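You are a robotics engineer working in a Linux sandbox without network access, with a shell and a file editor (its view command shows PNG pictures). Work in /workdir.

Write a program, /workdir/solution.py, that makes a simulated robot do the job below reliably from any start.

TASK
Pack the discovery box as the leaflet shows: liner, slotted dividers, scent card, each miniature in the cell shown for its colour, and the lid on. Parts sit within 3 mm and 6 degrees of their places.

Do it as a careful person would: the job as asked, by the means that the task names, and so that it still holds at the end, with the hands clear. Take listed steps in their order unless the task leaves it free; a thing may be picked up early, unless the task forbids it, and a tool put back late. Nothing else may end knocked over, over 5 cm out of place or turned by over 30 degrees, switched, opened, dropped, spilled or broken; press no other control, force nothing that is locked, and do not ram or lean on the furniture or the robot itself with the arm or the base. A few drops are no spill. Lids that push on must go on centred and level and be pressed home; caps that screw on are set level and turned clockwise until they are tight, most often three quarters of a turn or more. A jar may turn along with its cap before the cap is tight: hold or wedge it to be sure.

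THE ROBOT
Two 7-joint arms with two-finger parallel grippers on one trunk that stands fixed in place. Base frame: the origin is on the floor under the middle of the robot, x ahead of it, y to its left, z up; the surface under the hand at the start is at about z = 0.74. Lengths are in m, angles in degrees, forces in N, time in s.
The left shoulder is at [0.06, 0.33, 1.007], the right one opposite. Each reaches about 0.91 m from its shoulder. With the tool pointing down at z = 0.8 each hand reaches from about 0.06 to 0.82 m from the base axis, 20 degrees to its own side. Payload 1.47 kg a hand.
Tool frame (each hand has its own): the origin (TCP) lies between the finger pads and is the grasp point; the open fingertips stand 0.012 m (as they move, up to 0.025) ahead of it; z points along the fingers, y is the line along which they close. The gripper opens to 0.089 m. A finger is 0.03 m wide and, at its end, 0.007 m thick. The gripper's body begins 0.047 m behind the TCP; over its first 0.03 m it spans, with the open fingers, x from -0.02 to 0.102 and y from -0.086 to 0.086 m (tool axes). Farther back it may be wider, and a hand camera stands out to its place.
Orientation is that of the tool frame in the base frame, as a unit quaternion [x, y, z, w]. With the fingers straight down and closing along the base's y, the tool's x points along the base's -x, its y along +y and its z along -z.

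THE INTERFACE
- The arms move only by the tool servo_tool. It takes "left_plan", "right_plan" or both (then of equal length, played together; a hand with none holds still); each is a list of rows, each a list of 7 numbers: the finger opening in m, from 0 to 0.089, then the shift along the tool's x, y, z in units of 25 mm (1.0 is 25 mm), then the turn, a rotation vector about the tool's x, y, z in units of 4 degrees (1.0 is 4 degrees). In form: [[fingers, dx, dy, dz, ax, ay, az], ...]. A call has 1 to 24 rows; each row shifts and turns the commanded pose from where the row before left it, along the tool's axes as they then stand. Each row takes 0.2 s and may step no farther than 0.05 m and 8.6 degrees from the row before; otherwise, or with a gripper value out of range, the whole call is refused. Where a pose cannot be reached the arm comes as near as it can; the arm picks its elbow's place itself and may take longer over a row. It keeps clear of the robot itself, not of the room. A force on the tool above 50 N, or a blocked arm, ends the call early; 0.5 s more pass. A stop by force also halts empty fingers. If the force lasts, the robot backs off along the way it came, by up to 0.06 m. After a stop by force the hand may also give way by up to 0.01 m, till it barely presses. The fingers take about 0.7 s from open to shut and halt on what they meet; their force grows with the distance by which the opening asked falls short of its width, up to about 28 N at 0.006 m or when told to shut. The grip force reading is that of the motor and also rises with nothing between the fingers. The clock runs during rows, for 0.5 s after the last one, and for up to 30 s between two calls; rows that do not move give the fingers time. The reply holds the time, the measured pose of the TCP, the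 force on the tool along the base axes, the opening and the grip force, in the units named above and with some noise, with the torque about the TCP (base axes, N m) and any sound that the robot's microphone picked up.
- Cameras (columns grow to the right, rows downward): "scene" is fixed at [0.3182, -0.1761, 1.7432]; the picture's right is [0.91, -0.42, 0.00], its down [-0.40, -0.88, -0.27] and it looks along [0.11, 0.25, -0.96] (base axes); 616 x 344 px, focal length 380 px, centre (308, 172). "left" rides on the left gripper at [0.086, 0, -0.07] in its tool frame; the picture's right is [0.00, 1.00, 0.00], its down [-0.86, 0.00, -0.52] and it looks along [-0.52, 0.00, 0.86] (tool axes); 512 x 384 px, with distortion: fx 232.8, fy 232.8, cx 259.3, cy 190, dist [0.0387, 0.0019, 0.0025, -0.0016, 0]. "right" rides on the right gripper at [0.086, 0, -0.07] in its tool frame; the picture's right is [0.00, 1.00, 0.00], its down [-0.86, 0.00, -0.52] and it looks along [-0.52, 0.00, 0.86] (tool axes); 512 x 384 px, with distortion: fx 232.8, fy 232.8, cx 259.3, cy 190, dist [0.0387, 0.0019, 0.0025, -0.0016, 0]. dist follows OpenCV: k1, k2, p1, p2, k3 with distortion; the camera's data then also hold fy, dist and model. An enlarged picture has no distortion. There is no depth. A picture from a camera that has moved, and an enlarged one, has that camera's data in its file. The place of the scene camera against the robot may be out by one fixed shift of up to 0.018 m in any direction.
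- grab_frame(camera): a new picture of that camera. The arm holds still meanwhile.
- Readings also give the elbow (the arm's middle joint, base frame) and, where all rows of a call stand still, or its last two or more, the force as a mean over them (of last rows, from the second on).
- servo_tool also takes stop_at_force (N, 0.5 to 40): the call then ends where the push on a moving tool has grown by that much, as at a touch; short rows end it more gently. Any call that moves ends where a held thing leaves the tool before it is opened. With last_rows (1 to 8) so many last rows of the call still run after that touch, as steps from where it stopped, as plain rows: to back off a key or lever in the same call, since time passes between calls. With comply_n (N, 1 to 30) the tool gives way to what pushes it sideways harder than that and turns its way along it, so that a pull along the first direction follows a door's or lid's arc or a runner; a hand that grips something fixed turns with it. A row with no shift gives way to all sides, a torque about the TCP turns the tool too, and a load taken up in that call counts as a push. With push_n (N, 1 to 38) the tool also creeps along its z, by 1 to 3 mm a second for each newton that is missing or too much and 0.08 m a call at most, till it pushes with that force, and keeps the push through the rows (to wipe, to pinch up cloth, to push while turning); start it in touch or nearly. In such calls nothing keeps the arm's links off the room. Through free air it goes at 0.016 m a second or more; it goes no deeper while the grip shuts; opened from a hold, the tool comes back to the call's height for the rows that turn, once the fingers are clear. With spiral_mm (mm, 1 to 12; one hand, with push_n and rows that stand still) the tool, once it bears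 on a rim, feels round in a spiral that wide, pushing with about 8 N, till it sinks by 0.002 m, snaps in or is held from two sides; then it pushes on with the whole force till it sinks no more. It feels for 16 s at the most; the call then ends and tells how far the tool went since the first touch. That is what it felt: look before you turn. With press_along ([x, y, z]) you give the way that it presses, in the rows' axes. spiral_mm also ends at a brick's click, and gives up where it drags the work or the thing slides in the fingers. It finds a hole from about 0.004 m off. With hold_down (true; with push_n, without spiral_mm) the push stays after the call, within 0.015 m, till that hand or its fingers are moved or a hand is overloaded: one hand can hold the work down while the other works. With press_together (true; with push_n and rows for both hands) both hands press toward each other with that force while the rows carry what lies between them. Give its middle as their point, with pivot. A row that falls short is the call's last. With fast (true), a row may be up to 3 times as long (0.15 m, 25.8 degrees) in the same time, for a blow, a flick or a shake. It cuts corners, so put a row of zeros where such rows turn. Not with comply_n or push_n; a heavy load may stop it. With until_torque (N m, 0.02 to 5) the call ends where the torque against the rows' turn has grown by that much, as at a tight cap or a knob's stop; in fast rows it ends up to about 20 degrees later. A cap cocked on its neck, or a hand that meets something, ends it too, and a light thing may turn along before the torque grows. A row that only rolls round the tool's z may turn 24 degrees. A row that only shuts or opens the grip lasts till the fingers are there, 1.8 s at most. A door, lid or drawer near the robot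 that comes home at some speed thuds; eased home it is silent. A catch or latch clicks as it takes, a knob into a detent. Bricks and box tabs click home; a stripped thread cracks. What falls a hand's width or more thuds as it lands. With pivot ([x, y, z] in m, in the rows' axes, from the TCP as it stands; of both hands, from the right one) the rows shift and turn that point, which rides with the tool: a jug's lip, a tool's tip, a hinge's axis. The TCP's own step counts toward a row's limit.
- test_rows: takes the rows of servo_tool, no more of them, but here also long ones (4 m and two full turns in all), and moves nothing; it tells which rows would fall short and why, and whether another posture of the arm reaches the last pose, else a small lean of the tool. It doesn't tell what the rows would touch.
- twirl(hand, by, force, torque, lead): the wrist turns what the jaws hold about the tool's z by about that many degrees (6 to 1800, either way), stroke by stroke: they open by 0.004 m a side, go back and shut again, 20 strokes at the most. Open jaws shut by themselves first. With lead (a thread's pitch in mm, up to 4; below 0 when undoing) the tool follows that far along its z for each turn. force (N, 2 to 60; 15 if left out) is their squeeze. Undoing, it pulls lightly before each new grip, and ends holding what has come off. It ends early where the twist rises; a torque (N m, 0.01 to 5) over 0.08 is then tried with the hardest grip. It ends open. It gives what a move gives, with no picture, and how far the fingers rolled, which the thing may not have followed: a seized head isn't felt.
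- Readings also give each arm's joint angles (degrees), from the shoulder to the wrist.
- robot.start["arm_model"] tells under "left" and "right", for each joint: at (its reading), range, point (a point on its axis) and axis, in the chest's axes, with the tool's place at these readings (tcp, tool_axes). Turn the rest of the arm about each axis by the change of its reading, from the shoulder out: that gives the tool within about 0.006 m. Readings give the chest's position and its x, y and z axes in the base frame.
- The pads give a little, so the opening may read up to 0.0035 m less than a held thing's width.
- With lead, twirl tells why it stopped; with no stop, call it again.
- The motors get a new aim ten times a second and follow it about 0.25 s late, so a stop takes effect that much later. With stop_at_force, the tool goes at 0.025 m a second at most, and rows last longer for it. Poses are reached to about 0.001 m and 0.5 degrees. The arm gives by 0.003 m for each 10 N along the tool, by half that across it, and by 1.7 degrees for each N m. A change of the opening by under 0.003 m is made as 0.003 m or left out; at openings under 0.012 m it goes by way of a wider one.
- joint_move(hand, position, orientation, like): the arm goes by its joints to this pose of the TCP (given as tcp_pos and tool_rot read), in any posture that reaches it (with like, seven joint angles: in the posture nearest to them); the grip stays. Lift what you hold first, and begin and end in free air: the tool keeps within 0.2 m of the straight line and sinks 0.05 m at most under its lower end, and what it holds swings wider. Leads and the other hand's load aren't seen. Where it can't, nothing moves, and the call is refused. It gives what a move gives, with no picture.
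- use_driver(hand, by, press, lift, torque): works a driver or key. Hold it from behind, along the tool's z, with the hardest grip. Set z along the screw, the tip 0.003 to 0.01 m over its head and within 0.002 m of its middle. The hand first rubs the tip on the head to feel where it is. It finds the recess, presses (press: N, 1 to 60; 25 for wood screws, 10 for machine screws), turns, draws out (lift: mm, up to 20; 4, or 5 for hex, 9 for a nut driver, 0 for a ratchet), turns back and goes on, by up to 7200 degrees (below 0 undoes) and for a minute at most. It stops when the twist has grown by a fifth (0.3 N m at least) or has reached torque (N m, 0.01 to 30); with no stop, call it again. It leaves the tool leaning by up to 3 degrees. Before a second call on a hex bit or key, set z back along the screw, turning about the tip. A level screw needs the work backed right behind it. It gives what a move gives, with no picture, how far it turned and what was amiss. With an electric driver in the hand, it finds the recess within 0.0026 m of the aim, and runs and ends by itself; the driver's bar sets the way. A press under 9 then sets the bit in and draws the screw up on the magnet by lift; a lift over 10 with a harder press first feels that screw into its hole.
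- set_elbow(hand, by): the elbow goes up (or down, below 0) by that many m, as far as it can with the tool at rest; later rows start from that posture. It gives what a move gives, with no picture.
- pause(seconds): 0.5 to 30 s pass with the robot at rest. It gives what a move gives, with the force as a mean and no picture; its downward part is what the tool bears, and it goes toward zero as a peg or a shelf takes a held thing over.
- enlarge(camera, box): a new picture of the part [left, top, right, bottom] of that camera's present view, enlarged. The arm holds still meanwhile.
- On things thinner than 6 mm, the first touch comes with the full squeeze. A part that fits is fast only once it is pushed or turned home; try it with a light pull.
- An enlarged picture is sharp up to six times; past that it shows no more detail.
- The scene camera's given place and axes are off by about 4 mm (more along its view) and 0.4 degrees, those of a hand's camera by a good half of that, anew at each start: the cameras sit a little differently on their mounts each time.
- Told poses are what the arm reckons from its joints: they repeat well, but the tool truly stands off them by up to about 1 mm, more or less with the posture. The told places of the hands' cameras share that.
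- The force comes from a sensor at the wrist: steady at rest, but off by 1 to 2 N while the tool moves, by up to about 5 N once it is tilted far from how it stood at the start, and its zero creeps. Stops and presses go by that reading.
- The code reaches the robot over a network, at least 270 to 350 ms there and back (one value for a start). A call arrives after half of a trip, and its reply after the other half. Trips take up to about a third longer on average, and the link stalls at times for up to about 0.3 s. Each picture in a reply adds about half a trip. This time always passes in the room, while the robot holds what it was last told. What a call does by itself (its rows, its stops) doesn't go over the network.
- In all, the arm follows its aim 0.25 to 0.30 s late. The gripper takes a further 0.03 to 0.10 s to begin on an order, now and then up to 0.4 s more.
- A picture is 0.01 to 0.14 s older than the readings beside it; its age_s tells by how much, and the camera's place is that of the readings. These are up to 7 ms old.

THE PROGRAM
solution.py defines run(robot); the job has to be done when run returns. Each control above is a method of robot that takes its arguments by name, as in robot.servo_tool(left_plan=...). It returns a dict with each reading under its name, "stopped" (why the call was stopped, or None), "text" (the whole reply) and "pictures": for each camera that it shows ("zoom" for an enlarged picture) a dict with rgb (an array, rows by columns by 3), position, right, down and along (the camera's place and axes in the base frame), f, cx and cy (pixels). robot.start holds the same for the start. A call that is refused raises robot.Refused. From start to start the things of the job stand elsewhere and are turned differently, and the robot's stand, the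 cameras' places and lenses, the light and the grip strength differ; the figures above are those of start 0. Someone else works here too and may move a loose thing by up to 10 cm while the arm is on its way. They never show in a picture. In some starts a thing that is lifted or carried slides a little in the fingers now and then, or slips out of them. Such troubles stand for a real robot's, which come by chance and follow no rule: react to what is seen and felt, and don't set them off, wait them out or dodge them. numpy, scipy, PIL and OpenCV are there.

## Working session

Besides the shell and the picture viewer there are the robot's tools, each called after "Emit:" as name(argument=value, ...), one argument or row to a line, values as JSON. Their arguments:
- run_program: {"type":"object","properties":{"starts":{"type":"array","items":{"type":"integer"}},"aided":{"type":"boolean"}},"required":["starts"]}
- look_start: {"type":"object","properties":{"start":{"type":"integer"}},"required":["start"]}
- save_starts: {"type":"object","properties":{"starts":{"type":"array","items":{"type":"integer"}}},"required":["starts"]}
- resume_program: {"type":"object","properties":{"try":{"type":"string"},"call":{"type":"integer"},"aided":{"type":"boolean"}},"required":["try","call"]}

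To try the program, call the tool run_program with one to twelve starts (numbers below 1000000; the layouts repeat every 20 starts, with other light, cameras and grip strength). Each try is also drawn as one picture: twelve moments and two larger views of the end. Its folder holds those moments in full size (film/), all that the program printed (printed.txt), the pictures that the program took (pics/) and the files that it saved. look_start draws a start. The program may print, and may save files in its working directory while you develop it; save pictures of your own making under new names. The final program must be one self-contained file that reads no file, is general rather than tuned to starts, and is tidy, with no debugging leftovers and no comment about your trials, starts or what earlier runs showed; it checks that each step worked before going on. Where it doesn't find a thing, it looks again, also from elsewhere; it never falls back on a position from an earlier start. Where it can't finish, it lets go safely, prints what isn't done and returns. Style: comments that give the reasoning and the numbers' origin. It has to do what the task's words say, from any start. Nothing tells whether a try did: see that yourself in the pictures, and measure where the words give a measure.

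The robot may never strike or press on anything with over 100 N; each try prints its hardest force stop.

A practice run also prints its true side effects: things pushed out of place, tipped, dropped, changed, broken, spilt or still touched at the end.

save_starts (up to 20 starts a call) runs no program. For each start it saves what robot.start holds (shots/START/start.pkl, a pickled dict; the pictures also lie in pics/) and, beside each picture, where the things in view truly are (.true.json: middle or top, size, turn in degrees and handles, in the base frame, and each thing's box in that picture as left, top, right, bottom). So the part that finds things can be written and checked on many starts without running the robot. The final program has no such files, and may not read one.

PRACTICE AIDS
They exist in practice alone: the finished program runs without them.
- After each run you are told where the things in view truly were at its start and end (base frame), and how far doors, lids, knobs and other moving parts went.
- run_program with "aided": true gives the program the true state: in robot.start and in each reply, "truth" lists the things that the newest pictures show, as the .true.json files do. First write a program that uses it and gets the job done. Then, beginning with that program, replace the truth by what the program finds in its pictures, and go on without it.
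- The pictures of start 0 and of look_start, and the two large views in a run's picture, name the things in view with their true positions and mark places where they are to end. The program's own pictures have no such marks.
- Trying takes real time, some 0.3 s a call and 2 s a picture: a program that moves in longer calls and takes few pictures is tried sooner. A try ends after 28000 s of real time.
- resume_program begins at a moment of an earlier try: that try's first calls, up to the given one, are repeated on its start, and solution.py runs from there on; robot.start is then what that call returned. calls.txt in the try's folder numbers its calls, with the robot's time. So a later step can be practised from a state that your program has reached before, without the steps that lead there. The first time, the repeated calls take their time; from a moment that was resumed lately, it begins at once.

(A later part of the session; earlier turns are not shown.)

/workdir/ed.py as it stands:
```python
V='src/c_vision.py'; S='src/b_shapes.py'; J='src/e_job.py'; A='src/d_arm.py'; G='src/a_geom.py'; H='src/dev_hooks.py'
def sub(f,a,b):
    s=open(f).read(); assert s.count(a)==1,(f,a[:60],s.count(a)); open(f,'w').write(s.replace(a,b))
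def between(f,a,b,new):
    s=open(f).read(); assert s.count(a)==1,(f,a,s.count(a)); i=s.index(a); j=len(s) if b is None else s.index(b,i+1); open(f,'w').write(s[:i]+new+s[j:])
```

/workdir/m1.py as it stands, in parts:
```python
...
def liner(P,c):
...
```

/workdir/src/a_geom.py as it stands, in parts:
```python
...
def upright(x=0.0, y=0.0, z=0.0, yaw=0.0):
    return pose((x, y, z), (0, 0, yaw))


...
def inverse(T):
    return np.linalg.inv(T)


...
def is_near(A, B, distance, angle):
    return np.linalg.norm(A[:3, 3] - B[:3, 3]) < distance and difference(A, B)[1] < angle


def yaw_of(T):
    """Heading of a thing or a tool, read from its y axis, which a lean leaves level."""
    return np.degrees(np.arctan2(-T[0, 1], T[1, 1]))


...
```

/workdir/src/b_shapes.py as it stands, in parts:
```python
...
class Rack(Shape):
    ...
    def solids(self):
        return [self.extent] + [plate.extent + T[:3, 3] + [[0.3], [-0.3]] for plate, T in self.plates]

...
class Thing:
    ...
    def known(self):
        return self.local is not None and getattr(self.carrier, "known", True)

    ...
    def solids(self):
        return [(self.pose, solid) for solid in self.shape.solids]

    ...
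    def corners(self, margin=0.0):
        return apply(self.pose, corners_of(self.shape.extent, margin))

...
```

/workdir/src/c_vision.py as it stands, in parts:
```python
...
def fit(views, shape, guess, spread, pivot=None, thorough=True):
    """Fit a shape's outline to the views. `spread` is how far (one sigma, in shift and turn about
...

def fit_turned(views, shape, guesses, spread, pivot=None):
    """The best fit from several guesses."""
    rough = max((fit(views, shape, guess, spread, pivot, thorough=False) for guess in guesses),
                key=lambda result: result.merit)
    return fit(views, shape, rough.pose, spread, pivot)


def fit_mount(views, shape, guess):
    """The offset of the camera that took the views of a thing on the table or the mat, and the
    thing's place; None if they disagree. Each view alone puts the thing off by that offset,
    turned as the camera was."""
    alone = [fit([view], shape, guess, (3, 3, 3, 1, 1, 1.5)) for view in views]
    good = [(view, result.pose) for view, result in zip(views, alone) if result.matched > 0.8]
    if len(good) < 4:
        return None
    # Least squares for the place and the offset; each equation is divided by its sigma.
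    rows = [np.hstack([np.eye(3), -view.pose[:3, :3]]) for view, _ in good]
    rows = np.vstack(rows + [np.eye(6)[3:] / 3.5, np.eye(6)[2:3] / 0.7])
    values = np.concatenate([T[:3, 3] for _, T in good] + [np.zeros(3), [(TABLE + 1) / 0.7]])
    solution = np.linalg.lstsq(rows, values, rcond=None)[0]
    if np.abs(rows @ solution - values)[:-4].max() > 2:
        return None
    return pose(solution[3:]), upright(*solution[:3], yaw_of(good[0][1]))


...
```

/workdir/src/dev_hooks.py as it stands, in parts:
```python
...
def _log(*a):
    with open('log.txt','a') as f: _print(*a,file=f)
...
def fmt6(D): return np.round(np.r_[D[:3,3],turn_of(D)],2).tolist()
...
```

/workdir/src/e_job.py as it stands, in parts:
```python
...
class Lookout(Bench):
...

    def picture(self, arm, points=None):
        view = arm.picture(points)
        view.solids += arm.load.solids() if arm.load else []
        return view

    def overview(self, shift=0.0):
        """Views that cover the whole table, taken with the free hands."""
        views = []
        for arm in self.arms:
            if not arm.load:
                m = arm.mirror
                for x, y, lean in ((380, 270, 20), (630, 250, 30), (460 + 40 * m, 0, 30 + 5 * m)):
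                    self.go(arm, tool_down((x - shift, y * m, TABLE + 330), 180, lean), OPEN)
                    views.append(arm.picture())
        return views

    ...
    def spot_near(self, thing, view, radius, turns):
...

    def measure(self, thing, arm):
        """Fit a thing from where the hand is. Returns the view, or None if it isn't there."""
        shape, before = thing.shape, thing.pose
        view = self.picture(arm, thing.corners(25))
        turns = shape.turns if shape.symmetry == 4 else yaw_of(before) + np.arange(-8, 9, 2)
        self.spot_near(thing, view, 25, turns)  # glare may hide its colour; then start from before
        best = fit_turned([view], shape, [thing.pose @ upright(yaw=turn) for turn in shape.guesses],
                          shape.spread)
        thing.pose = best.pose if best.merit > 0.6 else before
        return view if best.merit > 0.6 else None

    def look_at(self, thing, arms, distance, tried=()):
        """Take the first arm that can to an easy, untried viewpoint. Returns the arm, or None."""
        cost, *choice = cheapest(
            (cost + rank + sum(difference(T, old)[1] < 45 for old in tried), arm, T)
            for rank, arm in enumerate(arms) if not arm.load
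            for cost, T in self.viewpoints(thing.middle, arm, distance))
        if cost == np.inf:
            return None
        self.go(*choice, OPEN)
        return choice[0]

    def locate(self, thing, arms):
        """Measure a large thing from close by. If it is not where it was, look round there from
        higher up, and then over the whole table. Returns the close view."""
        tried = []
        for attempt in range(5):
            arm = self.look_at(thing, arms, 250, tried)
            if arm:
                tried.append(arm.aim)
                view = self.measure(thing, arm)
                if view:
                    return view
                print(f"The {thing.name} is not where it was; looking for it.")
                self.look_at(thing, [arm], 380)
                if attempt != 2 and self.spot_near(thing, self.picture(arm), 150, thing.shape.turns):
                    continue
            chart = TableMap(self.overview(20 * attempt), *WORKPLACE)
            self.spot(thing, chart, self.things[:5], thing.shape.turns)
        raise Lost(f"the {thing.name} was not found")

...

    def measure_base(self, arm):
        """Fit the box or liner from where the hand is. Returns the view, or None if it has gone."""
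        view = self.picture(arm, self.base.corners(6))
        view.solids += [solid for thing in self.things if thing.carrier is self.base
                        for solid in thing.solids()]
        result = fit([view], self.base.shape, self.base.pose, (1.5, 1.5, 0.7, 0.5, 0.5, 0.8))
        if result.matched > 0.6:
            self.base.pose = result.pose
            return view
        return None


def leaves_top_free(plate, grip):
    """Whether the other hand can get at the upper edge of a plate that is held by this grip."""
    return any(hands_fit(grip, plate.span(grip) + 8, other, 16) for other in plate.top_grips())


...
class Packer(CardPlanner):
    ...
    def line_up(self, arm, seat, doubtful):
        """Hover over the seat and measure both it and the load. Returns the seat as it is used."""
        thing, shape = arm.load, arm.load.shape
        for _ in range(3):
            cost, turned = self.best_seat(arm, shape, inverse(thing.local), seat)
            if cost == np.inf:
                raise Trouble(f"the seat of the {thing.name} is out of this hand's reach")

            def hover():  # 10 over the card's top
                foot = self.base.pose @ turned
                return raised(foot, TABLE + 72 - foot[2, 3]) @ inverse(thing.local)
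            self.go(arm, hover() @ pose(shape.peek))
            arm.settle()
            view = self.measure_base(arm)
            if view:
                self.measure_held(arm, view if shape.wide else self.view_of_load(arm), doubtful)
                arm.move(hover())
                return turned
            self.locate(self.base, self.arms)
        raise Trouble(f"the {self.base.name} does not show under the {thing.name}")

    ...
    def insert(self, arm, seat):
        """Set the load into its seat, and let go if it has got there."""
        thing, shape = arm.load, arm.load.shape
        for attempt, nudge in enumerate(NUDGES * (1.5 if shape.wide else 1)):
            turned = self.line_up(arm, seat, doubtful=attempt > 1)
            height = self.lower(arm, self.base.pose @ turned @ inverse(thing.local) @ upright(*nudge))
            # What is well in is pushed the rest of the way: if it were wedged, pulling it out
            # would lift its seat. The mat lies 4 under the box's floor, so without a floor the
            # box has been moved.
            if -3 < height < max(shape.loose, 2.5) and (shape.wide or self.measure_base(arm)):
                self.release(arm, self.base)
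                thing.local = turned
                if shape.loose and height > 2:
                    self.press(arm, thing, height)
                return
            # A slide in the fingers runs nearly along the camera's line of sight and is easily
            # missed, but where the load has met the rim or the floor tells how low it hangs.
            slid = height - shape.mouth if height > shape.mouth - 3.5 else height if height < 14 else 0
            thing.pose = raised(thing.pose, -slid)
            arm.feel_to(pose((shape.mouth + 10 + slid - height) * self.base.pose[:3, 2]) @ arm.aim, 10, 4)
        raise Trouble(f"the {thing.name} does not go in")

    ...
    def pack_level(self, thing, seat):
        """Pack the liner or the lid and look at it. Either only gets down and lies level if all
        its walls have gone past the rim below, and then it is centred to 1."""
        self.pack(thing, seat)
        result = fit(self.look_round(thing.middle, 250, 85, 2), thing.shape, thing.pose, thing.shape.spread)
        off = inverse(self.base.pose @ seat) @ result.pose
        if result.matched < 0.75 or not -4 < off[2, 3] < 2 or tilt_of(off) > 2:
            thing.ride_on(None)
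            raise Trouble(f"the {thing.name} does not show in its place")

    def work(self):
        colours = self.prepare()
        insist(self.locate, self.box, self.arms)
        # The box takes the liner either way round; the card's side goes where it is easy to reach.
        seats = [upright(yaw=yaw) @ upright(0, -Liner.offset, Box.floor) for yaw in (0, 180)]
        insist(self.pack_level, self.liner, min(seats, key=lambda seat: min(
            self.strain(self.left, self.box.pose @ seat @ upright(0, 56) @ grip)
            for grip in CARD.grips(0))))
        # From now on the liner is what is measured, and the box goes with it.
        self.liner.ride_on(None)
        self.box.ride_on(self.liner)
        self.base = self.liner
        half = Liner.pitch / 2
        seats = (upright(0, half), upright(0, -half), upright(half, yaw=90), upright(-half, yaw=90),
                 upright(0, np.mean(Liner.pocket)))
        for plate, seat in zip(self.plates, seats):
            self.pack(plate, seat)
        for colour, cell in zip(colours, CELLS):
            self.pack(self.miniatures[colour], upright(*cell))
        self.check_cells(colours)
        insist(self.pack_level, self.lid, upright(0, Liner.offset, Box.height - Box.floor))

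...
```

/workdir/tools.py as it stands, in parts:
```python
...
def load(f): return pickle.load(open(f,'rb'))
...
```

```bash
cd /workdir && cat > e1.py <<'E'
from ed import *
between(V,'def fit_turned(','def fit_mount(','''def fit_turned(views, shape, guesses, spread, pivot=None):
    """The best fit from several guesses. Each gets a thorough try only if a quick one is unclear."""
    def best_of(starts, thorough):
        return max((fit(views, shape, T, spread, pivot, thorough) for T in starts),
                   key=lambda result: result.merit)
    best = best_of([best_of(guesses, False).pose], True)
    return best if best.matched > 0.9 else best_of([best.pose, *guesses], True)


''')
between(J,'    def picture(self, arm, points=None):','    def overview(','''    def picture(self, arm, points=None):
        view = arm.picture(points)
        view.solids += arm.load.solids() if arm.load else []
        return view

    def packed_solids(self):
        return [solid for thing in self.things if thing.carrier is self.base for solid in thing.solids()]

''')
between(J,'    def measure(self, thing, arm):','    def look_at(','''    def measure(self, thing, arm, enough=0.6):
        """Fit a thing from where the hand is. Returns the view, or None if it isn't there."""
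        shape, before = thing.shape, thing.pose
        view = self.picture(arm, thing.corners(25))
        turns = shape.turns if shape.symmetry == 4 else yaw_of(before) + np.arange(-8, 9, 2)
        self.spot_near(thing, view, 25, turns)  # glare may hide its colour; then start from before
        view.solids += self.packed_solids() if thing is self.base else []
        best = fit_turned([view], shape, [thing.pose @ upright(yaw=turn) for turn in shape.guesses],
                          shape.spread)
        thing.pose = best.pose if best.merit > enough else before
        return view if best.merit > enough else None

''')
sub(J,'''                view = self.measure(thing, arm)
                if view:
                    return view
''','''                # Three of four sides also fit a wrong pose, so at first it takes more than that.
                view = self.measure(thing, arm, 0.72 - 0.03 * attempt)
                if view:
                    return view
''')
between(J,'    def measure_base(self, arm):','def leaves_top_free(','''    def fit_base(self, arm):
        """Fit the box or liner from where the hand is. Returns the fit and the view. If it has
        been nudged by more than 5, only a wider search gets past the edges next to the right ones."""
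        view, shape, T = self.picture(arm, self.base.corners(6)), self.base.shape, self.base.pose
        view.solids += self.packed_solids()
        best = fit([view], shape, T, (1.5, 1.5, 0.7, 0.5, 0.5, 0.8))
        if best.matched < 0.95:
            wider = fit([view], shape, T, (4, 4, 0.7, 0.5, 0.5, 1))
            best = wider if wider.matched > best.matched + 0.04 and wider.merit > best.merit else best
        return best, view


''')
sub(J,'''            view = self.measure_base(arm)
            if view:
                self.measure_held''','''            result, view = self.fit_base(arm)
            # A poor fit is only believed where it agrees with what was known.
            if result.matched > (0.6 if is_near(result.pose, self.base.pose, 2.5, 2) else 0.8):
                self.base.pose = result.pose
                self.measure_held''')
sub(J,'''            turned = self.line_up(arm, seat, doubtful=attempt > 1)
''','''            if attempt % 4 == 3:  # the load may hide the very edge that would show the error
                self.locate(self.base, self.arms)
            turned = self.line_up(arm, seat, doubtful=attempt > 1)
''')
sub(J,'''(shape.wide or self.measure_base(arm)):''','''(shape.wide or self.fit_base(arm)[0].matched > 0.6):''')
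sub(J,'not -4 < off[2, 3] < 2 or','not -4 < off[2, 3] < 3 or')
E
python e1.py && grep -n "measure_base" src/*.py; grep -n "def is_near" -A6 src/a_geom.py; cat build.sh; cat drop4.py
```

```text
82:def is_near(A, B, distance, angle):
83-    return np.linalg.norm(A[:3, 3] - B[:3, 3]) < distance and difference(A, B)[1] < angle
84-
85-
86-def yaw_of(T):
87-    """Heading of a thing or a tool, read from its y axis, which a lean leaves level."""
88-    return np.degrees(np.arctan2(-T[0, 1], T[1, 1]))
#!/bin/bash
cd /workdir
if [ "$1" = final ]; then cat src/[a-z]_*.py > solution.py; else cat src/[a-z]_*.py src/dev_hooks.py $1 > solution.py; fi
python3 -m py_compile solution.py && wc -l solution.py


# ======================= practice: drop things on purpose
def _drop(self,arm,seat,rng,frac=None):
    th=arm.load
    cost,turned=self.best_seat(arm,th.shape,inverse(th.local),seat)
    foot=self.base.pose@turned; goal=raised(foot,TABLE+72-foot[2,3])@inverse(th.local)
    for o in self.arms:
        if o is not arm: self.park(o)
    poses=[]; start=arm.aim; roll=arm.joints[6]
    for g in [raised(T,max(CARRY-T[2,3],0)) for T in (arm.aim,goal)]+[goal@pose(th.shape.peek)]:
        more,roll=arm.path(start,g,roll,30); poses+=more; start=g
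    k=int(rng.integers(3,len(poses))); k0=k; n=len(poses)
    w=arm.gap; arm.load=None
    try:
        if k>20: arm.play(poses[:k-20]); poses=poses[k-20:]; k=20
        rows=[]; before=arm.aim
        for i,T in enumerate(poses[:k+3]):
            st=inverse(before)@T; rows.append([float(v) for v in (0 if i<k else (w+14)/1000,*st[:3,3]/25,*turn_of(st)/4)]); before=T
        arm.reading=arm.robot.servo_tool(**{arm.side+'_plan':rows}); arm.aim=arm.pose; arm.grip(w+14); arm.move(raised(arm.aim,20)); arm.grip(0)
    finally: arm.load=th
    _log(f'DROP {th.name} at {fmt(arm.pose)} k={k0}/{n}')
    arm.check_load()

_D={'done':set()}
def _state(self,name,thing,seat):
    pickle.dump(dict(name=thing.name,seat=seat,call=_CALL[0],last=thing.pose,base=self.base.name,table=(self.table.pose,self.table.shape.extent),bare=self.bare,mounts=[a.mount_error for a in self.arms],things={t.name:(t.pose,getattr(t.carrier,'name',None)) for t in self.things if t.known},start=self.left.robot.start),open(name,'wb'))
_insert=Packer.insert
def insert(self,arm,seat):
    th=arm.load; rng=_D.setdefault('rng',np.random.default_rng(int(abs(self.box.pose[0,3])*1000)))
    if th.name not in _D['done']:
        _D['done'].add(th.name)
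        if rng.random()<ODDS.get(type(th.shape).__name__ if th.shape is not CARD else 'Card',0):
            try: _drop(self,arm,seat,rng)
            finally: _state(self,f'state{_CALL[0]}.pkl',th,seat)
    return _insert(self,arm,seat)
Packer.insert=insert
_pack=Packer.pack
def pack(self,thing,seat):
    if isinstance(thing.shape,Miniature) and 'Miniature' not in ODDS: return
    if thing.shape is CARD:
        try: return _pack(self,thing,seat)
        except Lost as e: print('card given up',e); return
    return _pack(self,thing,seat)
Packer.pack=pack
_cc=Packer.check_cells
Packer.check_cells=lambda self,c:_cc(self,c) if 'Miniature' in ODDS else None
_ef=Packer.examine_fallen
def examine_fallen(self,thing,*a):
    r=_ef(self,thing,*a)
    _log('   TRUE',[(t['centre'],t['yaw'],t['tilt']) for t in _TRUTH[0] or [] if t['name'].split()[-2:]==thing.name.split()[-2:] or (thing.name in('lid','liner') and thing.name in t['name'])])
    return r
Packer.examine_fallen=examine_fallen
ODDS=dict(Card=1)
```

```bash
cd /workdir && cat > e1.py <<'E'
from ed import *
sub(J,'''        self.base = self.liner
        half''','''        self.base = self.liner
        # Once filled it hides its pocket, so it is taken not to turn by more than 45 degrees.
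        self.liner.shape.guesses = (0,)
        self.liner.shape.turns = yaw_of(self.liner.pose) + np.arange(-44, 45, 4)
        half''')
E
python e1.py; cat > exp2.py <<'E'

# ======================= practice: have the free hand measure the base before every second insertion
_ins=Packer.insert; _K=[0]
def insert(self,arm,seat):
    _K[0]+=1
    if _K[0]%2:
        T=self.base.pose; self.locate(self.base,self.arms); _log('   RELOC',fmt6(inverse(T)@self.base.pose))
    return _ins(self,arm,seat)
Packer.insert=insert
E
./build.sh exp2.py; grep -n "turns" src/*.py
```

```text
2582 solution.py
src/b_shapes.py:59:    turns = range(0, 90, 4)  # headings at which the pattern is tried
src/b_shapes.py:60:    guesses = (0, 90)  # further turns that only the outline can tell apart
src/b_shapes.py:271:    turns, guesses, symmetry = range(0, 360, 4), (0,), 1
src/b_shapes.py:320:    turns, guesses, symmetry = (0,), range(0, 90, 15), 4
src/b_shapes.py:423:    turns = range(-120, -59, 2)  # it faces the robot
src/c_vision.py:127:    def spot(self, shape, allowed, turns):
src/c_vision.py:132:        for yaw in turns:
src/d_arm.py:106:        """Run through the poses. Returns why the robot stopped early, or None."""
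src/d_arm.py:202:        add about 4 N per mm. Returns how far short of the goal the hand ended."""
src/dev_hooks.py:56:def spot(self,shape,allowed,turns):
src/dev_hooks.py:57:    _flush(); T,s=_spot(self,shape,allowed,turns); _log(f'   spot {type(shape).__name__} {getattr(shape,"colour","")} {s:.2f} {fmt(T)}'); return T,s
src/e_job.py:148:            self.spot(thing, chart, loose[:i], thing.shape.turns)
src/e_job.py:159:    def spot(self, thing, chart, others, turns):
src/e_job.py:165:        T, score = chart.spot(thing.shape, allowed, turns)
src/e_job.py:171:    def spot_near(self, thing, view, radius, turns):
src/e_job.py:174:        if self.spot(thing, TableMap([view], middle - reach, middle + reach), self.things[:5], turns) \
src/e_job.py:208:        """Fit a thing from where the hand is. Returns the view, or None if it isn't there."""
src/e_job.py:211:        turns = shape.turns if shape.symmetry == 4 else yaw_of(before) + np.arange(-8, 9, 2)
src/e_job.py:212:        self.spot_near(thing, view, 25, turns)  # glare may hide its colour; then start from before
src/e_job.py:220:        """Take the first arm that can to an easy, untried viewpoint. Returns the arm, or None."""
src/e_job.py:232:        higher up, and then over the whole table. Returns the close view."""
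src/e_job.py:244:                if attempt != 2 and self.spot_near(thing, self.picture(arm), 150, thing.shape.turns):
src/e_job.py:247:            self.spot(thing, chart, self.things[:5], thing.shape.turns)
src/e_job.py:414:        """Fit the box or liner from where the hand is. Returns the fit and the view. If it has
src/e_job.py:434:        """The easiest of a seat's equal turns for a grip, as (strain, turned seat)."""
src/e_job.py:729:        """Pass a plate to the other hand for a better grip. Returns that arm."""
src/e_job.py:809:        """Returns whether the hand has got the card. The fingers shut as the lift begins, or the
src/e_job.py:843:        """Get the card from lying flat into a hand. Returns that arm."""
src/e_job.py:851:            self.spot(thing, chart, self.things[:5], thing.shape.turns)
src/e_job.py:871:        """Hover over the seat and measure both it and the load. Returns the seat as it is used."""
src/e_job.py:895:        degree. Returns how far above home the load has stopped."""
src/e_job.py:968:        """Find a thing and take it, with a grip that will do for its seat. Returns the arm, or
src/e_job.py:1013:        """Find everything, read the leaflet and calibrate. Returns the cells' colours."""
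src/e_job.py:1057:        self.liner.shape.turns = yaw_of(self.liner.pose) + np.arange(-44, 45, 4)
```

Emit:
run_program(
  starts=[910,911,905,908],
)

```text
start 910: the program ran to its end; ended at 1746 s after 626 calls; force stops 0; side effects: none; picture: runs/046_start910/film.png
truly, at the start (base frame, m): discovery box middle [0.512, -0.085, 0.757], turned 175.0 degrees; grooved liner middle [0.647, 0.151, 0.76], turned -83.0 degrees; black divider middle [0.408, 0.115, 0.77], turned -76.0 degrees; yellow divider middle [0.467, 0.129, 0.77], turned -76.0 degrees; black divider middle [0.437, 0.122, 0.77], turned -76.0 degrees; yellow divider middle [0.496, 0.136, 0.77], turned -76.0 degrees; scent card middle [0.525, 0.143, 0.773], turned -76.0 degrees; red miniature middle [0.671, -0.259, 0.768], turned -121.0 degrees; orange miniature middle [0.826, -0.417, 0.768], turned -124.0 degrees; yellow miniature middle [0.659, -0.035, 0.77], turned -72.0 degrees; green miniature middle [0.417, -0.219, 0.768], turned 129.0 degrees; teal miniature middle [0.495, -0.219, 0.768], turned 113.0 degrees; blue miniature middle [0.77, -0.14, 0.768], turned -170.0 degrees; purple miniature middle [0.643, -0.489, 0.768], turned 138.0 degrees; pink miniature middle [0.709, -0.151, 0.769], turned -108.0 degrees; white miniature middle [0.774, -0.333, 0.768], turned 170.0 degrees
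truly, at the end (base frame, m): discovery box middle [0.513, -0.084, 0.757], turned 175.0 degrees; grooved liner middle [0.514, -0.083, 0.766], turned -5.0 degrees; black divider middle [0.514, -0.07, 0.764], turned -5.0 degrees; yellow divider middle [0.53, -0.088, 0.764], turned -95.0 degrees; black divider middle [0.512, -0.103, 0.764], turned -5.0 degrees; yellow divider middle [0.497, -0.085, 0.764], turned 85.0 degrees; scent card middle [0.517, -0.032, 0.775], turned -5.0 degrees; red miniature middle [0.483, -0.051, 0.774], turned -5.0 degrees; orange miniature middle [0.516, -0.053, 0.774], turned -5.0 degrees; yellow miniature middle [0.549, -0.056, 0.774], turned -2.0 degrees; green miniature middle [0.48, -0.083, 0.774], turned 85.0 degrees; teal miniature middle [0.513, -0.086, 0.774], turned 85.0 degrees; blue miniature middle [0.546, -0.09, 0.774], turned 176.0 degrees; purple miniature middle [0.477, -0.117, 0.774], turned 175.0 degrees; pink miniature middle [0.51, -0.12, 0.774], turned -94.0 degrees; ribboned lid middle [0.514, -0.083, 0.801], turned 175.0 degrees
Trouble: the second yellow divider slipped out of the fingers.
Trouble: the fingers missed the second yellow divider.
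Trouble: the fingers missed the second yellow divider.
Trouble: the second yellow divider slipped out of the fingers.
Trouble: the orange miniature slipped out of the fingers.
The liner is not where it was; looking for it.
The box is packed and closed.

start 911: the program ran to its end; ended at 1212 s after 465 calls; force stops 0; side effects: none; picture: runs/046_start911/film.png
truly, at the start (base frame, m): discovery box middle [0.386, -0.079, 0.757], turned 76.0 degrees; grooved liner middle [0.507, 0.123, 0.76], turned 178.0 degrees; black divider middle [0.257, 0.112, 0.77], turned -69.0 degrees; yellow divider middle [0.312, 0.134, 0.77], turned -69.0 degrees; black divider middle [0.284, 0.123, 0.77], turned -69.0 degrees; yellow divider middle [0.34, 0.145, 0.77], turned -69.0 degrees; scent card middle [0.368, 0.156, 0.773], turned -69.0 degrees; red miniature middle [0.376, -0.523, 0.768], turned 24.0 degrees; orange miniature middle [0.575, -0.304, 0.768], turned -168.0 degrees; yellow miniature middle [0.445, -0.406, 0.768], turned 2.0 degrees; green miniature middle [0.287, -0.218, 0.768], turned -111.0 degrees; teal miniature middle [0.226, -0.168, 0.768], turned 21.0 degrees; blue miniature middle [0.51, -0.256, 0.768], turned -106.0 degrees; purple miniature middle [0.271, -0.277, 0.768], turned -164.0 degrees; pink miniature middle [0.577, -0.38, 0.768], turned 15.0 degrees; white miniature middle [0.383, -0.26, 0.768], turned 133.0 degrees
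truly, at the end (base frame, m): discovery box middle [0.387, -0.079, 0.757], turned 75.0 degrees; grooved liner middle [0.387, -0.08, 0.766], turned 75.0 degrees; yellow divider middle [0.394, -0.065, 0.764], turned -15.0 degrees; black divider middle [0.406, -0.085, 0.764], turned -105.0 degrees; yellow divider middle [0.386, -0.097, 0.764], turned -14.0 degrees; scent card middle [0.337, -0.067, 0.775], turned -105.0 degrees; orange miniature middle [0.359, -0.072, 0.774], turned -105.0 degrees; yellow miniature middle [0.367, -0.041, 0.774], turned -14.0 degrees; green miniature middle [0.382, -0.113, 0.774], turned -106.0 degrees; blue miniature middle [0.398, -0.049, 0.774], turned -16.0 degrees; pink miniature middle [0.422, -0.089, 0.774], turned 164.0 degrees; white miniature middle [0.429, -0.058, 0.774], turned 165.0 degrees; ribboned lid middle [0.387, -0.08, 0.801], turned -105.0 degrees; violet feed bottle middle [0.475, 0.435, 0.795], turned -90.0 degrees; marine feed bottle middle [0.475, 0.355, 0.795], turned -90.0 degrees; tube connector middle [0.307, 0.365, 0.746], turned 0.0 degrees
The box is packed and closed.

start 905: the program ran to its end; ended at 1385 s after 515 calls; force stops 0; side effects: none; picture: runs/046_start905/film.png
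truly, at the start (base frame, m): discovery box middle [0.58, 0.019, 0.757], turned 0.0 degrees; grooved liner middle [0.629, 0.227, 0.761], turned 48.0 degrees; black divider middle [0.364, 0.312, 0.77], turned -99.0 degrees; yellow divider middle [0.424, 0.302, 0.77], turned -99.0 degrees; black divider middle [0.394, 0.307, 0.77], turned -99.0 degrees; yellow divider middle [0.453, 0.298, 0.77], turned -99.0 degrees; scent card middle [0.483, 0.293, 0.773], turned -99.0 degrees; red miniature middle [0.643, -0.112, 0.768], turned 61.0 degrees; orange miniature middle [0.575, -0.302, 0.768], turned 151.0 degrees; yellow miniature middle [0.374, 0.0, 0.768], turned 83.0 degrees; green miniature middle [0.708, 0.087, 0.768], turned -135.0 degrees; teal miniature middle [0.509, -0.202, 0.768], turned 170.0 degrees; blue miniature middle [0.567, -0.359, 0.768], turned 44.0 degrees; purple miniature middle [0.503, 0.146, 0.77], turned -46.0 degrees; pink miniature middle [0.388, -0.062, 0.768], turned 5.0 degrees; white miniature middle [0.484, -0.03, 0.77], turned 8.0 degrees
truly, at the end (base frame, m): discovery box middle [0.581, 0.019, 0.757], turned 0.0 degrees; grooved liner middle [0.581, 0.019, 0.766], turned 1.0 degrees; black divider middle [0.581, 0.033, 0.764], turned -180.0 degrees; yellow divider middle [0.598, 0.016, 0.764], turned 90.0 degrees; black divider middle [0.581, 0.0, 0.764], turned 1.0 degrees; yellow divider middle [0.564, 0.016, 0.764], turned 90.0 degrees; scent card middle [0.582, 0.071, 0.775], turned -179.0 degrees; red miniature middle [0.548, 0.049, 0.774], turned -180.0 degrees; orange miniature middle [0.581, 0.049, 0.774], turned -88.0 degrees; yellow miniature middle [0.614, 0.05, 0.774], turned 0.0 degrees; green miniature middle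 [0.548, 0.016, 0.774], turned -91.0 degrees; teal miniature middle [0.58, 0.016, 0.774], turned -180.0 degrees; blue miniature middle [0.614, 0.016, 0.774], turned 91.0 degrees; purple miniature middle [0.548, -0.018, 0.774], turned 2.0 degrees; pink miniature middle [0.582, -0.017, 0.774], turned 0.0 degrees; ribboned lid middle [0.582, 0.019, 0.801], turned 0.0 degrees
Trouble: the fingers missed the red miniature.
The liner is not where it was; looking for it.
The pink miniature is not as it was; looking for it.
The liner is not where it was; looking for it.
The box is packed and closed.

start 908: the program ran to its end; ended at 1197 s after 474 calls; force stops 0; side effects: none; picture: runs/046_start908/film.png
truly, at the start (base frame, m): discovery box middle [0.609, 0.033, 0.757], turned 144.0 degrees; grooved liner middle [0.59, 0.209, 0.76], turned 151.0 degrees; black divider middle [0.336, 0.203, 0.77], turned -93.0 degrees; yellow divider middle [0.396, 0.2, 0.77], turned -93.0 degrees; black divider middle [0.366, 0.202, 0.77], turned -93.0 degrees; yellow divider middle [0.426, 0.198, 0.77], turned -93.0 degrees; scent card middle [0.456, 0.197, 0.773], turned -93.0 degrees; red miniature middle [0.599, -0.225, 0.768], turned 83.0 degrees; orange miniature middle [0.613, -0.145, 0.77], turned 7.0 degrees; yellow miniature middle [0.382, -0.171, 0.768], turned 147.0 degrees; green miniature middle [0.342, -0.007, 0.768], turned 33.0 degrees; teal miniature middle [0.646, -0.333, 0.768], turned 27.0 degrees; blue miniature middle [0.522, -0.182, 0.768], turned 41.0 degrees; purple miniature middle [0.488, 0.036, 0.77], turned 26.0 degrees; pink miniature middle [0.467, -0.075, 0.77], turned 120.0 degrees; white miniature middle [0.568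, -0.345, 0.768], turned -71.0 degrees
truly, at the end (base frame, m): discovery box middle [0.61, 0.032, 0.757], turned 145.0 degrees; grooved liner middle [0.61, 0.031, 0.766], turned -35.0 degrees; black divider middle [0.618, 0.043, 0.764], turned -35.0 degrees; black divider middle [0.599, 0.015, 0.764], turned -35.0 degrees; yellow divider middle [0.595, 0.038, 0.764], turned 55.0 degrees; scent card middle [0.64, 0.074, 0.775], turned -35.0 degrees; red miniature middle [0.6, 0.075, 0.774], turned 146.0 degrees; orange miniature middle [0.627, 0.056, 0.774], turned 53.0 degrees; yellow miniature middle [0.654, 0.038, 0.774], turned -125.0 degrees; green miniature middle [0.582, 0.049, 0.774], turned -35.0 degrees; teal miniature middle [0.608, 0.029, 0.774], turned 56.0 degrees; blue miniature middle [0.636, 0.01, 0.774], turned 55.0 degrees; purple miniature middle [0.562, 0.021, 0.774], turned 53.0 degrees; pink miniature middle [0.589, 0.002, 0.774], turned 144.0 degrees; white miniature middle [0.616, -0.017, 0.774], turned -37.0 degrees; ribboned lid middle [0.611, 0.031, 0.801], turned 145.0 degrees
The box is packed and closed.
```

```bash
cd /workdir; for s in 910 911 905 908; do echo == $s; grep -A9 "^locate liner" runs/046_start$s/log.txt | grep "fit.*Liner\|RELOC\|not where\|spot Liner" | tail -n +5 | cut -c1-130 | head -30; done
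```

```text
== 910
   spot Liner  1.06 [510.9 -90.7 740.0 yaw -5.0 tilt 0.0]
   fit016 Liner m=0.99 n=208 [512.5 -89.4 746.5 yaw -5.0 tilt 0.0] d=[1.51, 1.47, 1.96, 0.03, 0.02, -0.07] 
   RELOC [0.14, -0.15, 0.23, -0.1, -0.04, -0.07]
   fit017 Liner m=1.00 n=189 [512.4 -89.1 746.0 yaw -4.8 tilt 0.0] d=[-0.17, 0.28, -0.45, -0.04, 0.01, 0.18] 
   spot Liner  0.97 [511.7 -91.1 740.0 yaw -5.1 tilt 0.0]
   fit043 Liner m=0.97 n=214 [513.1 -88.9 746.6 yaw -5.2 tilt 0.1] d=[1.2, 2.31, 2.08, 0.09, 0.08, -0.09] 
   RELOC [-0.16, 0.69, 0.22, 0.1, -0.09, -0.09]
   fit044 Liner m=0.98 n=188 [513.5 -89.9 748.4 yaw -5.0 tilt 0.2] d=[0.55, -0.93, 1.81, -0.3, -0.06, 0.19] 
   spot Liner  0.90 [512.0 -87.4 740.0 yaw -5.0 tilt 0.0]
   fit050 Liner m=0.96 n=183 [512.9 -87.8 745.6 yaw -4.9 tilt 0.1] d=[0.94, -0.31, 1.14, -0.0, 0.06, 0.1] 
   fit051 Liner m=0.83 n=108 [513.6 -86.8 746.2 yaw -5.1 tilt 0.3] d=[0.56, 1.04, 0.57, -0.26, -0.02, -0.24] 
   fit052 Liner m=0.82 n=108 [513.6 -86.6 746.1 yaw -5.1 tilt 0.1] d=[0.6, 1.18, 0.51, -0.12, -0.04, -0.19] 
   fit054 Liner m=0.91 n=54 [513.5 -87.0 746.2 yaw -6.2 tilt 0.4] d=[-0.08, -0.23, 0.02, -0.03, -0.31, -1.08] 
   spot Liner  0.81 [511.2 -85.6 740.0 yaw -5.6 tilt 0.0]
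   fit067 Liner m=0.95 n=173 [512.7 -86.5 745.8 yaw -5.1 tilt 0.1] d=[1.64, -0.7, 1.32, 0.1, 0.05, 0.5] 
   RELOC [0.09, -0.34, -1.07, 0.28, 0.3, 0.5]
   fit068 Liner m=0.83 n=103 [513.1 -85.2 746.0 yaw -5.4 tilt 0.1] d=[0.28, 1.28, 0.19, -0.16, 0.06, -0.22] 
   fit069 Liner m=0.83 n=103 [513.2 -85.1 746.0 yaw -5.4 tilt 0.1] d=[0.29, 1.37, 0.22, -0.09, 0.04, -0.23] 
   spot Liner  0.80 [511.1 -86.3 740.0 yaw -4.9 tilt 0.0]
   fit089 Liner m=0.95 n=177 [512.2 -86.2 745.8 yaw -4.8 tilt 0.1] d=[1.15, 0.16, 1.25, -0.02, 0.05, 0.12] 
   RELOC [-0.39, 0.53, -0.91, -0.01, -0.07, 0.12]
   fit090 Liner m=0.98 n=147 [512.4 -86.6 746.6 yaw -5.0 tilt 0.1] d=[0.21, -0.34, 0.81, -0.03, 0.07, -0.16] 
   spot Liner  0.84 [510.8 -85.9 740.0 yaw -5.1 tilt 0.0]
   fit098 Liner m=0.96 n=175 [512.6 -86.2 745.7 yaw -4.8 tilt 0.1] d=[1.84, -0.2, 1.17, 0.11, 0.08, 0.31] 
   RELOC [0.3, 0.17, -1.19, 0.2, 0.0, 0.31]
   fit099 Liner m=0.92 n=166 [513.1 -86.6 746.5 yaw -4.9 tilt 0.3] d=[0.51, -0.34, 0.78, 0.19, 0.03, -0.15] 
   fit100 Liner m=0.92 n=166 [513.1 -86.6 746.5 yaw -4.9 tilt 0.3] d=[0.52, -0.35, 0.8, 0.18, 0.01, -0.15] 
   spot Liner  0.76 [511.4 -86.0 740.0 yaw -4.9 tilt 0.0]
   fit109 Liner m=0.78 n=171 [512.5 -86.4 745.6 yaw -4.7 tilt 0.1] d=[1.1, -0.25, 1.11, 0.06, 0.12, 0.21] 
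>> The liner is not where it was; looking for it.
== 911
   spot Liner  0.84 [507.9 125.6 740.0 yaw 177.6 tilt 0.0]
   fit005 Liner m=1.00 n=214 [507.7 125.1 740.6 yaw 177.5 tilt 0.3] d=[0.17, 0.44, -0.38, 0.11, 0.24, -0.03] 
   spot Liner  0.93 [388.6 -82.6 740.0 yaw 75.6 tilt 0.0]
   fit020 Liner m=1.00 n=202 [391.5 -80.4 748.2 yaw 75.4 tilt 0.4] d=[2.87, -2.25, 3.68, 0.12, -0.34, -0.18] 
   RELOC [1.04, -1.16, 1.33, -0.16, -0.41, -0.18]
   fit021 Liner m=1.00 n=189 [391.0 -81.1 747.1 yaw 75.5 tilt 0.1] d=[-0.87, 0.3, -1.04, -0.24, 0.43, 0.11] 
   spot Liner  0.98 [389.2 -83.1 740.0 yaw 75.4 tilt 0.0]
   fit031 Liner m=1.00 n=202 [391.6 -81.1 747.9 yaw 75.3 tilt 0.4] d=[2.53, -1.78, 3.44, 0.1, -0.39, -0.15] 
   RELOC [0.7, -0.71, 1.18, 0.32, -0.41, -0.15]
   fit032 Liner m=0.99 n=143 [390.7 -81.6 746.7 yaw 75.4 tilt 0.3] d=[-0.68, 0.72, -1.2, -0.39, 0.37, 0.09] 
   spot Liner  0.90 [387.3 -81.5 740.0 yaw 75.4 tilt 0.0]
   fit043 Liner m=0.88 n=215 [390.7 -81.9 746.5 yaw 75.4 tilt 0.2] d=[0.5, -3.39, 2.01, -0.15, -0.05, -0.04] 
   RELOC [0.1, 0.12, -0.1, -0.18, -0.11, -0.04]
   fit044 Liner m=0.98 n=150 [391.6 -80.9 748.5 yaw 75.3 tilt 0.5] d=[1.23, -0.64, 1.99, 0.1, -0.42, -0.04] 
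   spot Liner  0.96 [387.8 -80.8 740.0 yaw 75.3 tilt 0.0]
   fit055 Liner m=0.85 n=209 [390.4 -81.8 746.3 yaw 75.3 tilt 0.2] d=[-0.31, -2.72, 1.76, -0.16, -0.02, -0.01] 
   RELOC [-0.74, 0.8, -2.44, -0.03, 0.35, -0.01]
   fit056 Liner m=0.92 n=153 [391.1 -81.4 748.4 yaw 75.2 tilt 0.2] d=[0.6, -0.54, 2.1, 0.22, 0.22, -0.07] 
   fit057 Liner m=0.92 n=153 [391.1 -81.4 748.4 yaw 75.2 tilt 0.2] d=[0.62, -0.56, 2.12, 0.2, 0.19, -0.07] 
   spot Liner  0.84 [388.7 -82.6 740.0 yaw 75.2 tilt 0.0]
   fit067 Liner m=0.96 n=168 [390.6 -81.9 746.4 yaw 75.2 tilt 0.2] d=[1.23, -1.65, 1.87, -0.18, -0.11, 0.01] 
   RELOC [-1.12, 1.35, -2.15, -0.29, -0.05, 0.01]
   fit068 Liner m=0.96 n=146 [391.9 -81.4 748.2 yaw 75.2 tilt 0.2] d=[0.84, -1.12, 1.87, 0.34, -0.01, -0.01] 
   spot Liner  0.88 [388.7 -82.5 740.0 yaw 75.2 tilt 0.0]
   fit081 Liner m=0.97 n=202 [390.6 -81.7 746.2 yaw 75.2 tilt 0.2] d=[1.21, -1.66, 1.68, -0.15, -0.07, 0.02] 
   RELOC [-1.14, 1.33, -2.19, -0.26, 0.09, 0.02]
   fit082 Liner m=0.93 n=165 [392.1 -81.0 748.2 yaw 75.2 tilt 0.4] d=[1.12, -1.2, 2.06, 0.51, 0.07, -0.03] 
   fit083 Liner m=0.93 n=165 [392.1 -81.0 748.3 yaw 75.2 tilt 0.3] d=[1.15, -1.23, 2.11, 0.46, 0.04, -0.04] 
   spot Liner  0.81 [388.6 -82.4 740.0 yaw 75.1 tilt 0.0]
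   fit096 Liner m=0.98 n=202 [390.5 -81.7 746.1 yaw 75.2 tilt 0.1] d=[1.23, -1.66, 1.6, -0.1, -0.04, 0.07] 
== 905
   spot Liner  1.01 [578.6 18.7 740.0 yaw -0.0 tilt 0.0]
   fit016 Liner m=1.00 n=214 [580.6 16.6 746.5 yaw 0.3 tilt 0.3] d=[1.97, -2.05, 2.02, 0.09, 0.24, 0.37] 
   RELOC [0.47, 0.45, -0.24, -0.14, 0.13, 0.37]
   fit017 Liner m=1.00 n=188 [580.6 16.6 747.0 yaw 0.4 tilt 0.2] d=[0.07, -0.05, 0.51, 0.04, -0.16, 0.02] 
   spot Liner  0.98 [579.5 17.5 740.0 yaw 0.4 tilt 0.0]
   fit031 Liner m=1.00 n=208 [581.1 16.8 746.6 yaw -0.1 tilt 0.3] d=[1.64, -0.79, 2.1, 0.12, 0.24, -0.44] 
   RELOC [0.14, -0.29, -0.28, 0.11, 0.22, -0.44]
   fit032 Liner m=1.00 n=143 [581.5 17.2 747.1 yaw 0.0 tilt 0.1] d=[0.35, 0.4, 0.45, -0.05, -0.12, 0.06] 
   spot Liner  0.78 [577.8 17.3 740.0 yaw 0.1 tilt 0.0]
   fit045 Liner m=0.80 n=184 [581.3 17.1 746.9 yaw 0.1 tilt 0.1] d=[3.53, -0.18, 2.35, 0.11, 0.05, 0.05] 
   RELOC [0.03, 0.33, 0.21, -0.01, -0.05, 0.05]
   fit046 Liner m=0.92 n=106 [581.3 17.2 747.0 yaw 0.1 tilt 0.2] d=[-0.07, 0.02, 0.19, -0.27, -0.03, -0.04] 
   fit047 Liner m=0.92 n=106 [581.3 17.2 747.0 yaw 0.1 tilt 0.2] d=[-0.07, 0.02, 0.2, -0.27, -0.02, -0.04] 
   spot Liner  0.76 [579.3 17.3 740.0 yaw 0.4 tilt 0.0]
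   fit063 Liner m=0.99 n=169 [581.0 16.3 746.5 yaw 0.4 tilt 0.3] d=[1.67, -1.06, 2.0, 0.07, 0.27, 0.0] 
   RELOC [0.17, -0.55, -0.22, 0.24, 0.25, 0.0]
   fit064 Liner m=0.91 n=154 [581.0 16.6 746.5 yaw 0.4 tilt 0.2] d=[0.06, 0.31, 0.02, 0.01, -0.04, 0.01] 
   fit065 Liner m=0.91 n=154 [581.0 16.6 746.5 yaw 0.4 tilt 0.3] d=[0.05, 0.31, 0.01, 0.01, -0.04, 0.01] 
   spot Liner  0.81 [577.6 16.8 740.0 yaw 0.4 tilt 0.0]
   fit076 Liner m=0.75 n=175 [580.7 16.7 746.6 yaw 0.4 tilt 0.3] d=[3.11, -0.13, 2.09, 0.31, -0.01, -0.04] 
>> The liner is not where it was; looking for it.
   spot Liner  0.88 [578.6 13.8 740.0 yaw -0.2 tilt 0.0]
   spot Liner  0.77 [581.1 18.3 740.0 yaw -0.2 tilt 0.0]
   fit077 Liner m=0.82 n=197 [581.0 16.3 746.3 yaw 0.4 tilt 0.1] d=[-0.07, -2.03, 1.82, -0.07, -0.07, 0.52] 
   RELOC [-0.08, -0.03, -0.45, -0.12, -0.26, -0.03]
   fit078 Liner m=0.80 n=147 [581.3 16.1 746.6 yaw 0.3 tilt 0.2] d=[0.24, -0.14, 0.32, -0.05, 0.25, -0.05] 
   spot Liner  0.72 [579.8 16.7 740.0 yaw 0.3 tilt 0.0]
   fit090 Liner m=0.98 n=165 [580.6 16.3 746.2 yaw 0.3 tilt 0.3] d=[0.83, -0.42, 1.72, 0.08, 0.32, -0.01] 
   RELOC [-0.66, 0.09, -0.67, 0.24, 0.12, -0.01]
   fit091 Liner m=0.95 n=166 [581.1 16.4 746.6 yaw 0.4 tilt 0.2] d=[0.49, 0.13, 0.4, -0.03, -0.13, 0.07] 
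== 908
   spot Liner  1.07 [603.7 31.2 740.0 yaw -35.6 tilt 0.0]
   fit018 Liner m=0.97 n=226 [606.9 29.7 746.8 yaw -35.5 tilt 0.2] d=[3.43, 0.66, 2.32, -0.1, -0.17, 0.14] 
   RELOC [0.29, -0.97, -0.49, -0.04, -0.36, 0.14]
   fit019 Liner m=0.99 n=190 [606.8 30.1 746.8 yaw -35.4 tilt 0.2] d=[-0.31, 0.31, 0.02, -0.07, 0.23, 0.01] 
   spot Liner  1.08 [604.5 30.5 740.0 yaw -35.0 tilt 0.0]
   fit032 Liner m=0.95 n=220 [606.7 29.6 746.7 yaw -35.0 tilt 0.2] d=[2.25, 0.56, 2.23, -0.08, -0.19, -0.02] 
   fit033 Liner m=1.00 n=195 [606.0 30.0 747.0 yaw -35.0 tilt 0.3] d=[-0.76, -0.11, 0.28, -0.09, -0.01, 0.04] 
   spot Liner  0.98 [606.7 30.4 740.0 yaw -35.1 tilt 0.0]
   fit044 Liner m=0.99 n=211 [608.1 28.4 746.5 yaw -34.8 tilt 0.2] d=[2.27, -0.77, 2.0, -0.11, -0.18, 0.29] 
   RELOC [2.39, -0.07, -0.49, 0.03, 0.02, 0.29]
   fit045 Liner m=0.97 n=189 [607.7 29.3 747.1 yaw -34.7 tilt 0.4] d=[-0.8, 0.45, 0.59, -0.12, -0.1, 0.05] 
   fit047 Liner m=0.97 n=162 [607.5 29.3 747.1 yaw -34.6 tilt 0.3] d=[-0.11, -0.09, 0.03, 0.06, 0.04, 0.09] 
   spot Liner  0.80 [606.9 30.7 740.0 yaw -34.8 tilt 0.0]
   fit054 Liner m=0.99 n=174 [607.7 28.2 746.7 yaw -34.8 tilt 0.3] d=[2.14, -1.53, 2.22, -0.22, 0.24, -0.05] 
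   RELOC [-0.52, -0.33, -0.42, 0.02, 0.17, -0.05]
   fit055 Liner m=0.92 n=103 [608.4 28.3 746.7 yaw -34.9 tilt 0.2] d=[0.47, 0.38, -0.04, 0.19, 0.01, -0.14] 
   fit056 Liner m=0.92 n=103 [608.4 28.3 746.7 yaw -34.9 tilt 0.2] d=[0.48, 0.39, -0.04, 0.2, -0.01, -0.14] 
   spot Liner  0.91 [606.8 28.7 740.0 yaw -35.0 tilt 0.0]
   fit065 Liner m=0.91 n=182 [608.5 28.1 746.3 yaw -35.0 tilt 0.2] d=[1.75, 0.49, 1.81, 0.06, -0.2, -0.02] 
   RELOC [0.23, 0.04, -0.86, 0.1, -0.4, -0.02]
   fit066 Liner m=0.85 n=100 [608.5 30.1 746.7 yaw -35.0 tilt 0.1] d=[-1.15, 1.63, 0.35, 0.02, 0.11, -0.05] 
   fit067 Liner m=0.86 n=100 [608.5 30.2 746.6 yaw -35.1 tilt 0.2] d=[-1.19, 1.75, 0.32, 0.13, 0.16, -0.08] 
   spot Liner  0.78 [607.2 31.4 740.0 yaw -34.8 tilt 0.0]
   fit077 Liner m=1.00 n=164 [607.9 29.3 746.6 yaw -34.8 tilt 0.4] d=[1.8, -1.32, 2.05, -0.22, 0.28, -0.01] 
   RELOC [-0.86, -0.12, 0.1, -0.16, 0.11, -0.01]
   fit078 Liner m=0.75 n=149 [608.6 29.0 746.7 yaw -35.0 tilt 0.2] d=[0.68, 0.13, 0.12, 0.17, -0.09, -0.15] 
   fit079 Liner m=0.75 n=149 [608.6 29.0 746.7 yaw -35.0 tilt 0.2] d=[0.69, 0.14, 0.12, 0.18, -0.11, -0.15] 
   spot Liner  0.75 [606.7 29.4 740.0 yaw -34.8 tilt 0.0]
   fit089 Liner m=0.84 n=178 [608.4 28.8 746.5 yaw -34.7 tilt 0.2] d=[1.7, 0.45, 2.03, -0.19, -0.13, 0.11] 
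   RELOC [0.19, 0.0, -0.23, -0.14, -0.26, 0.11]
```

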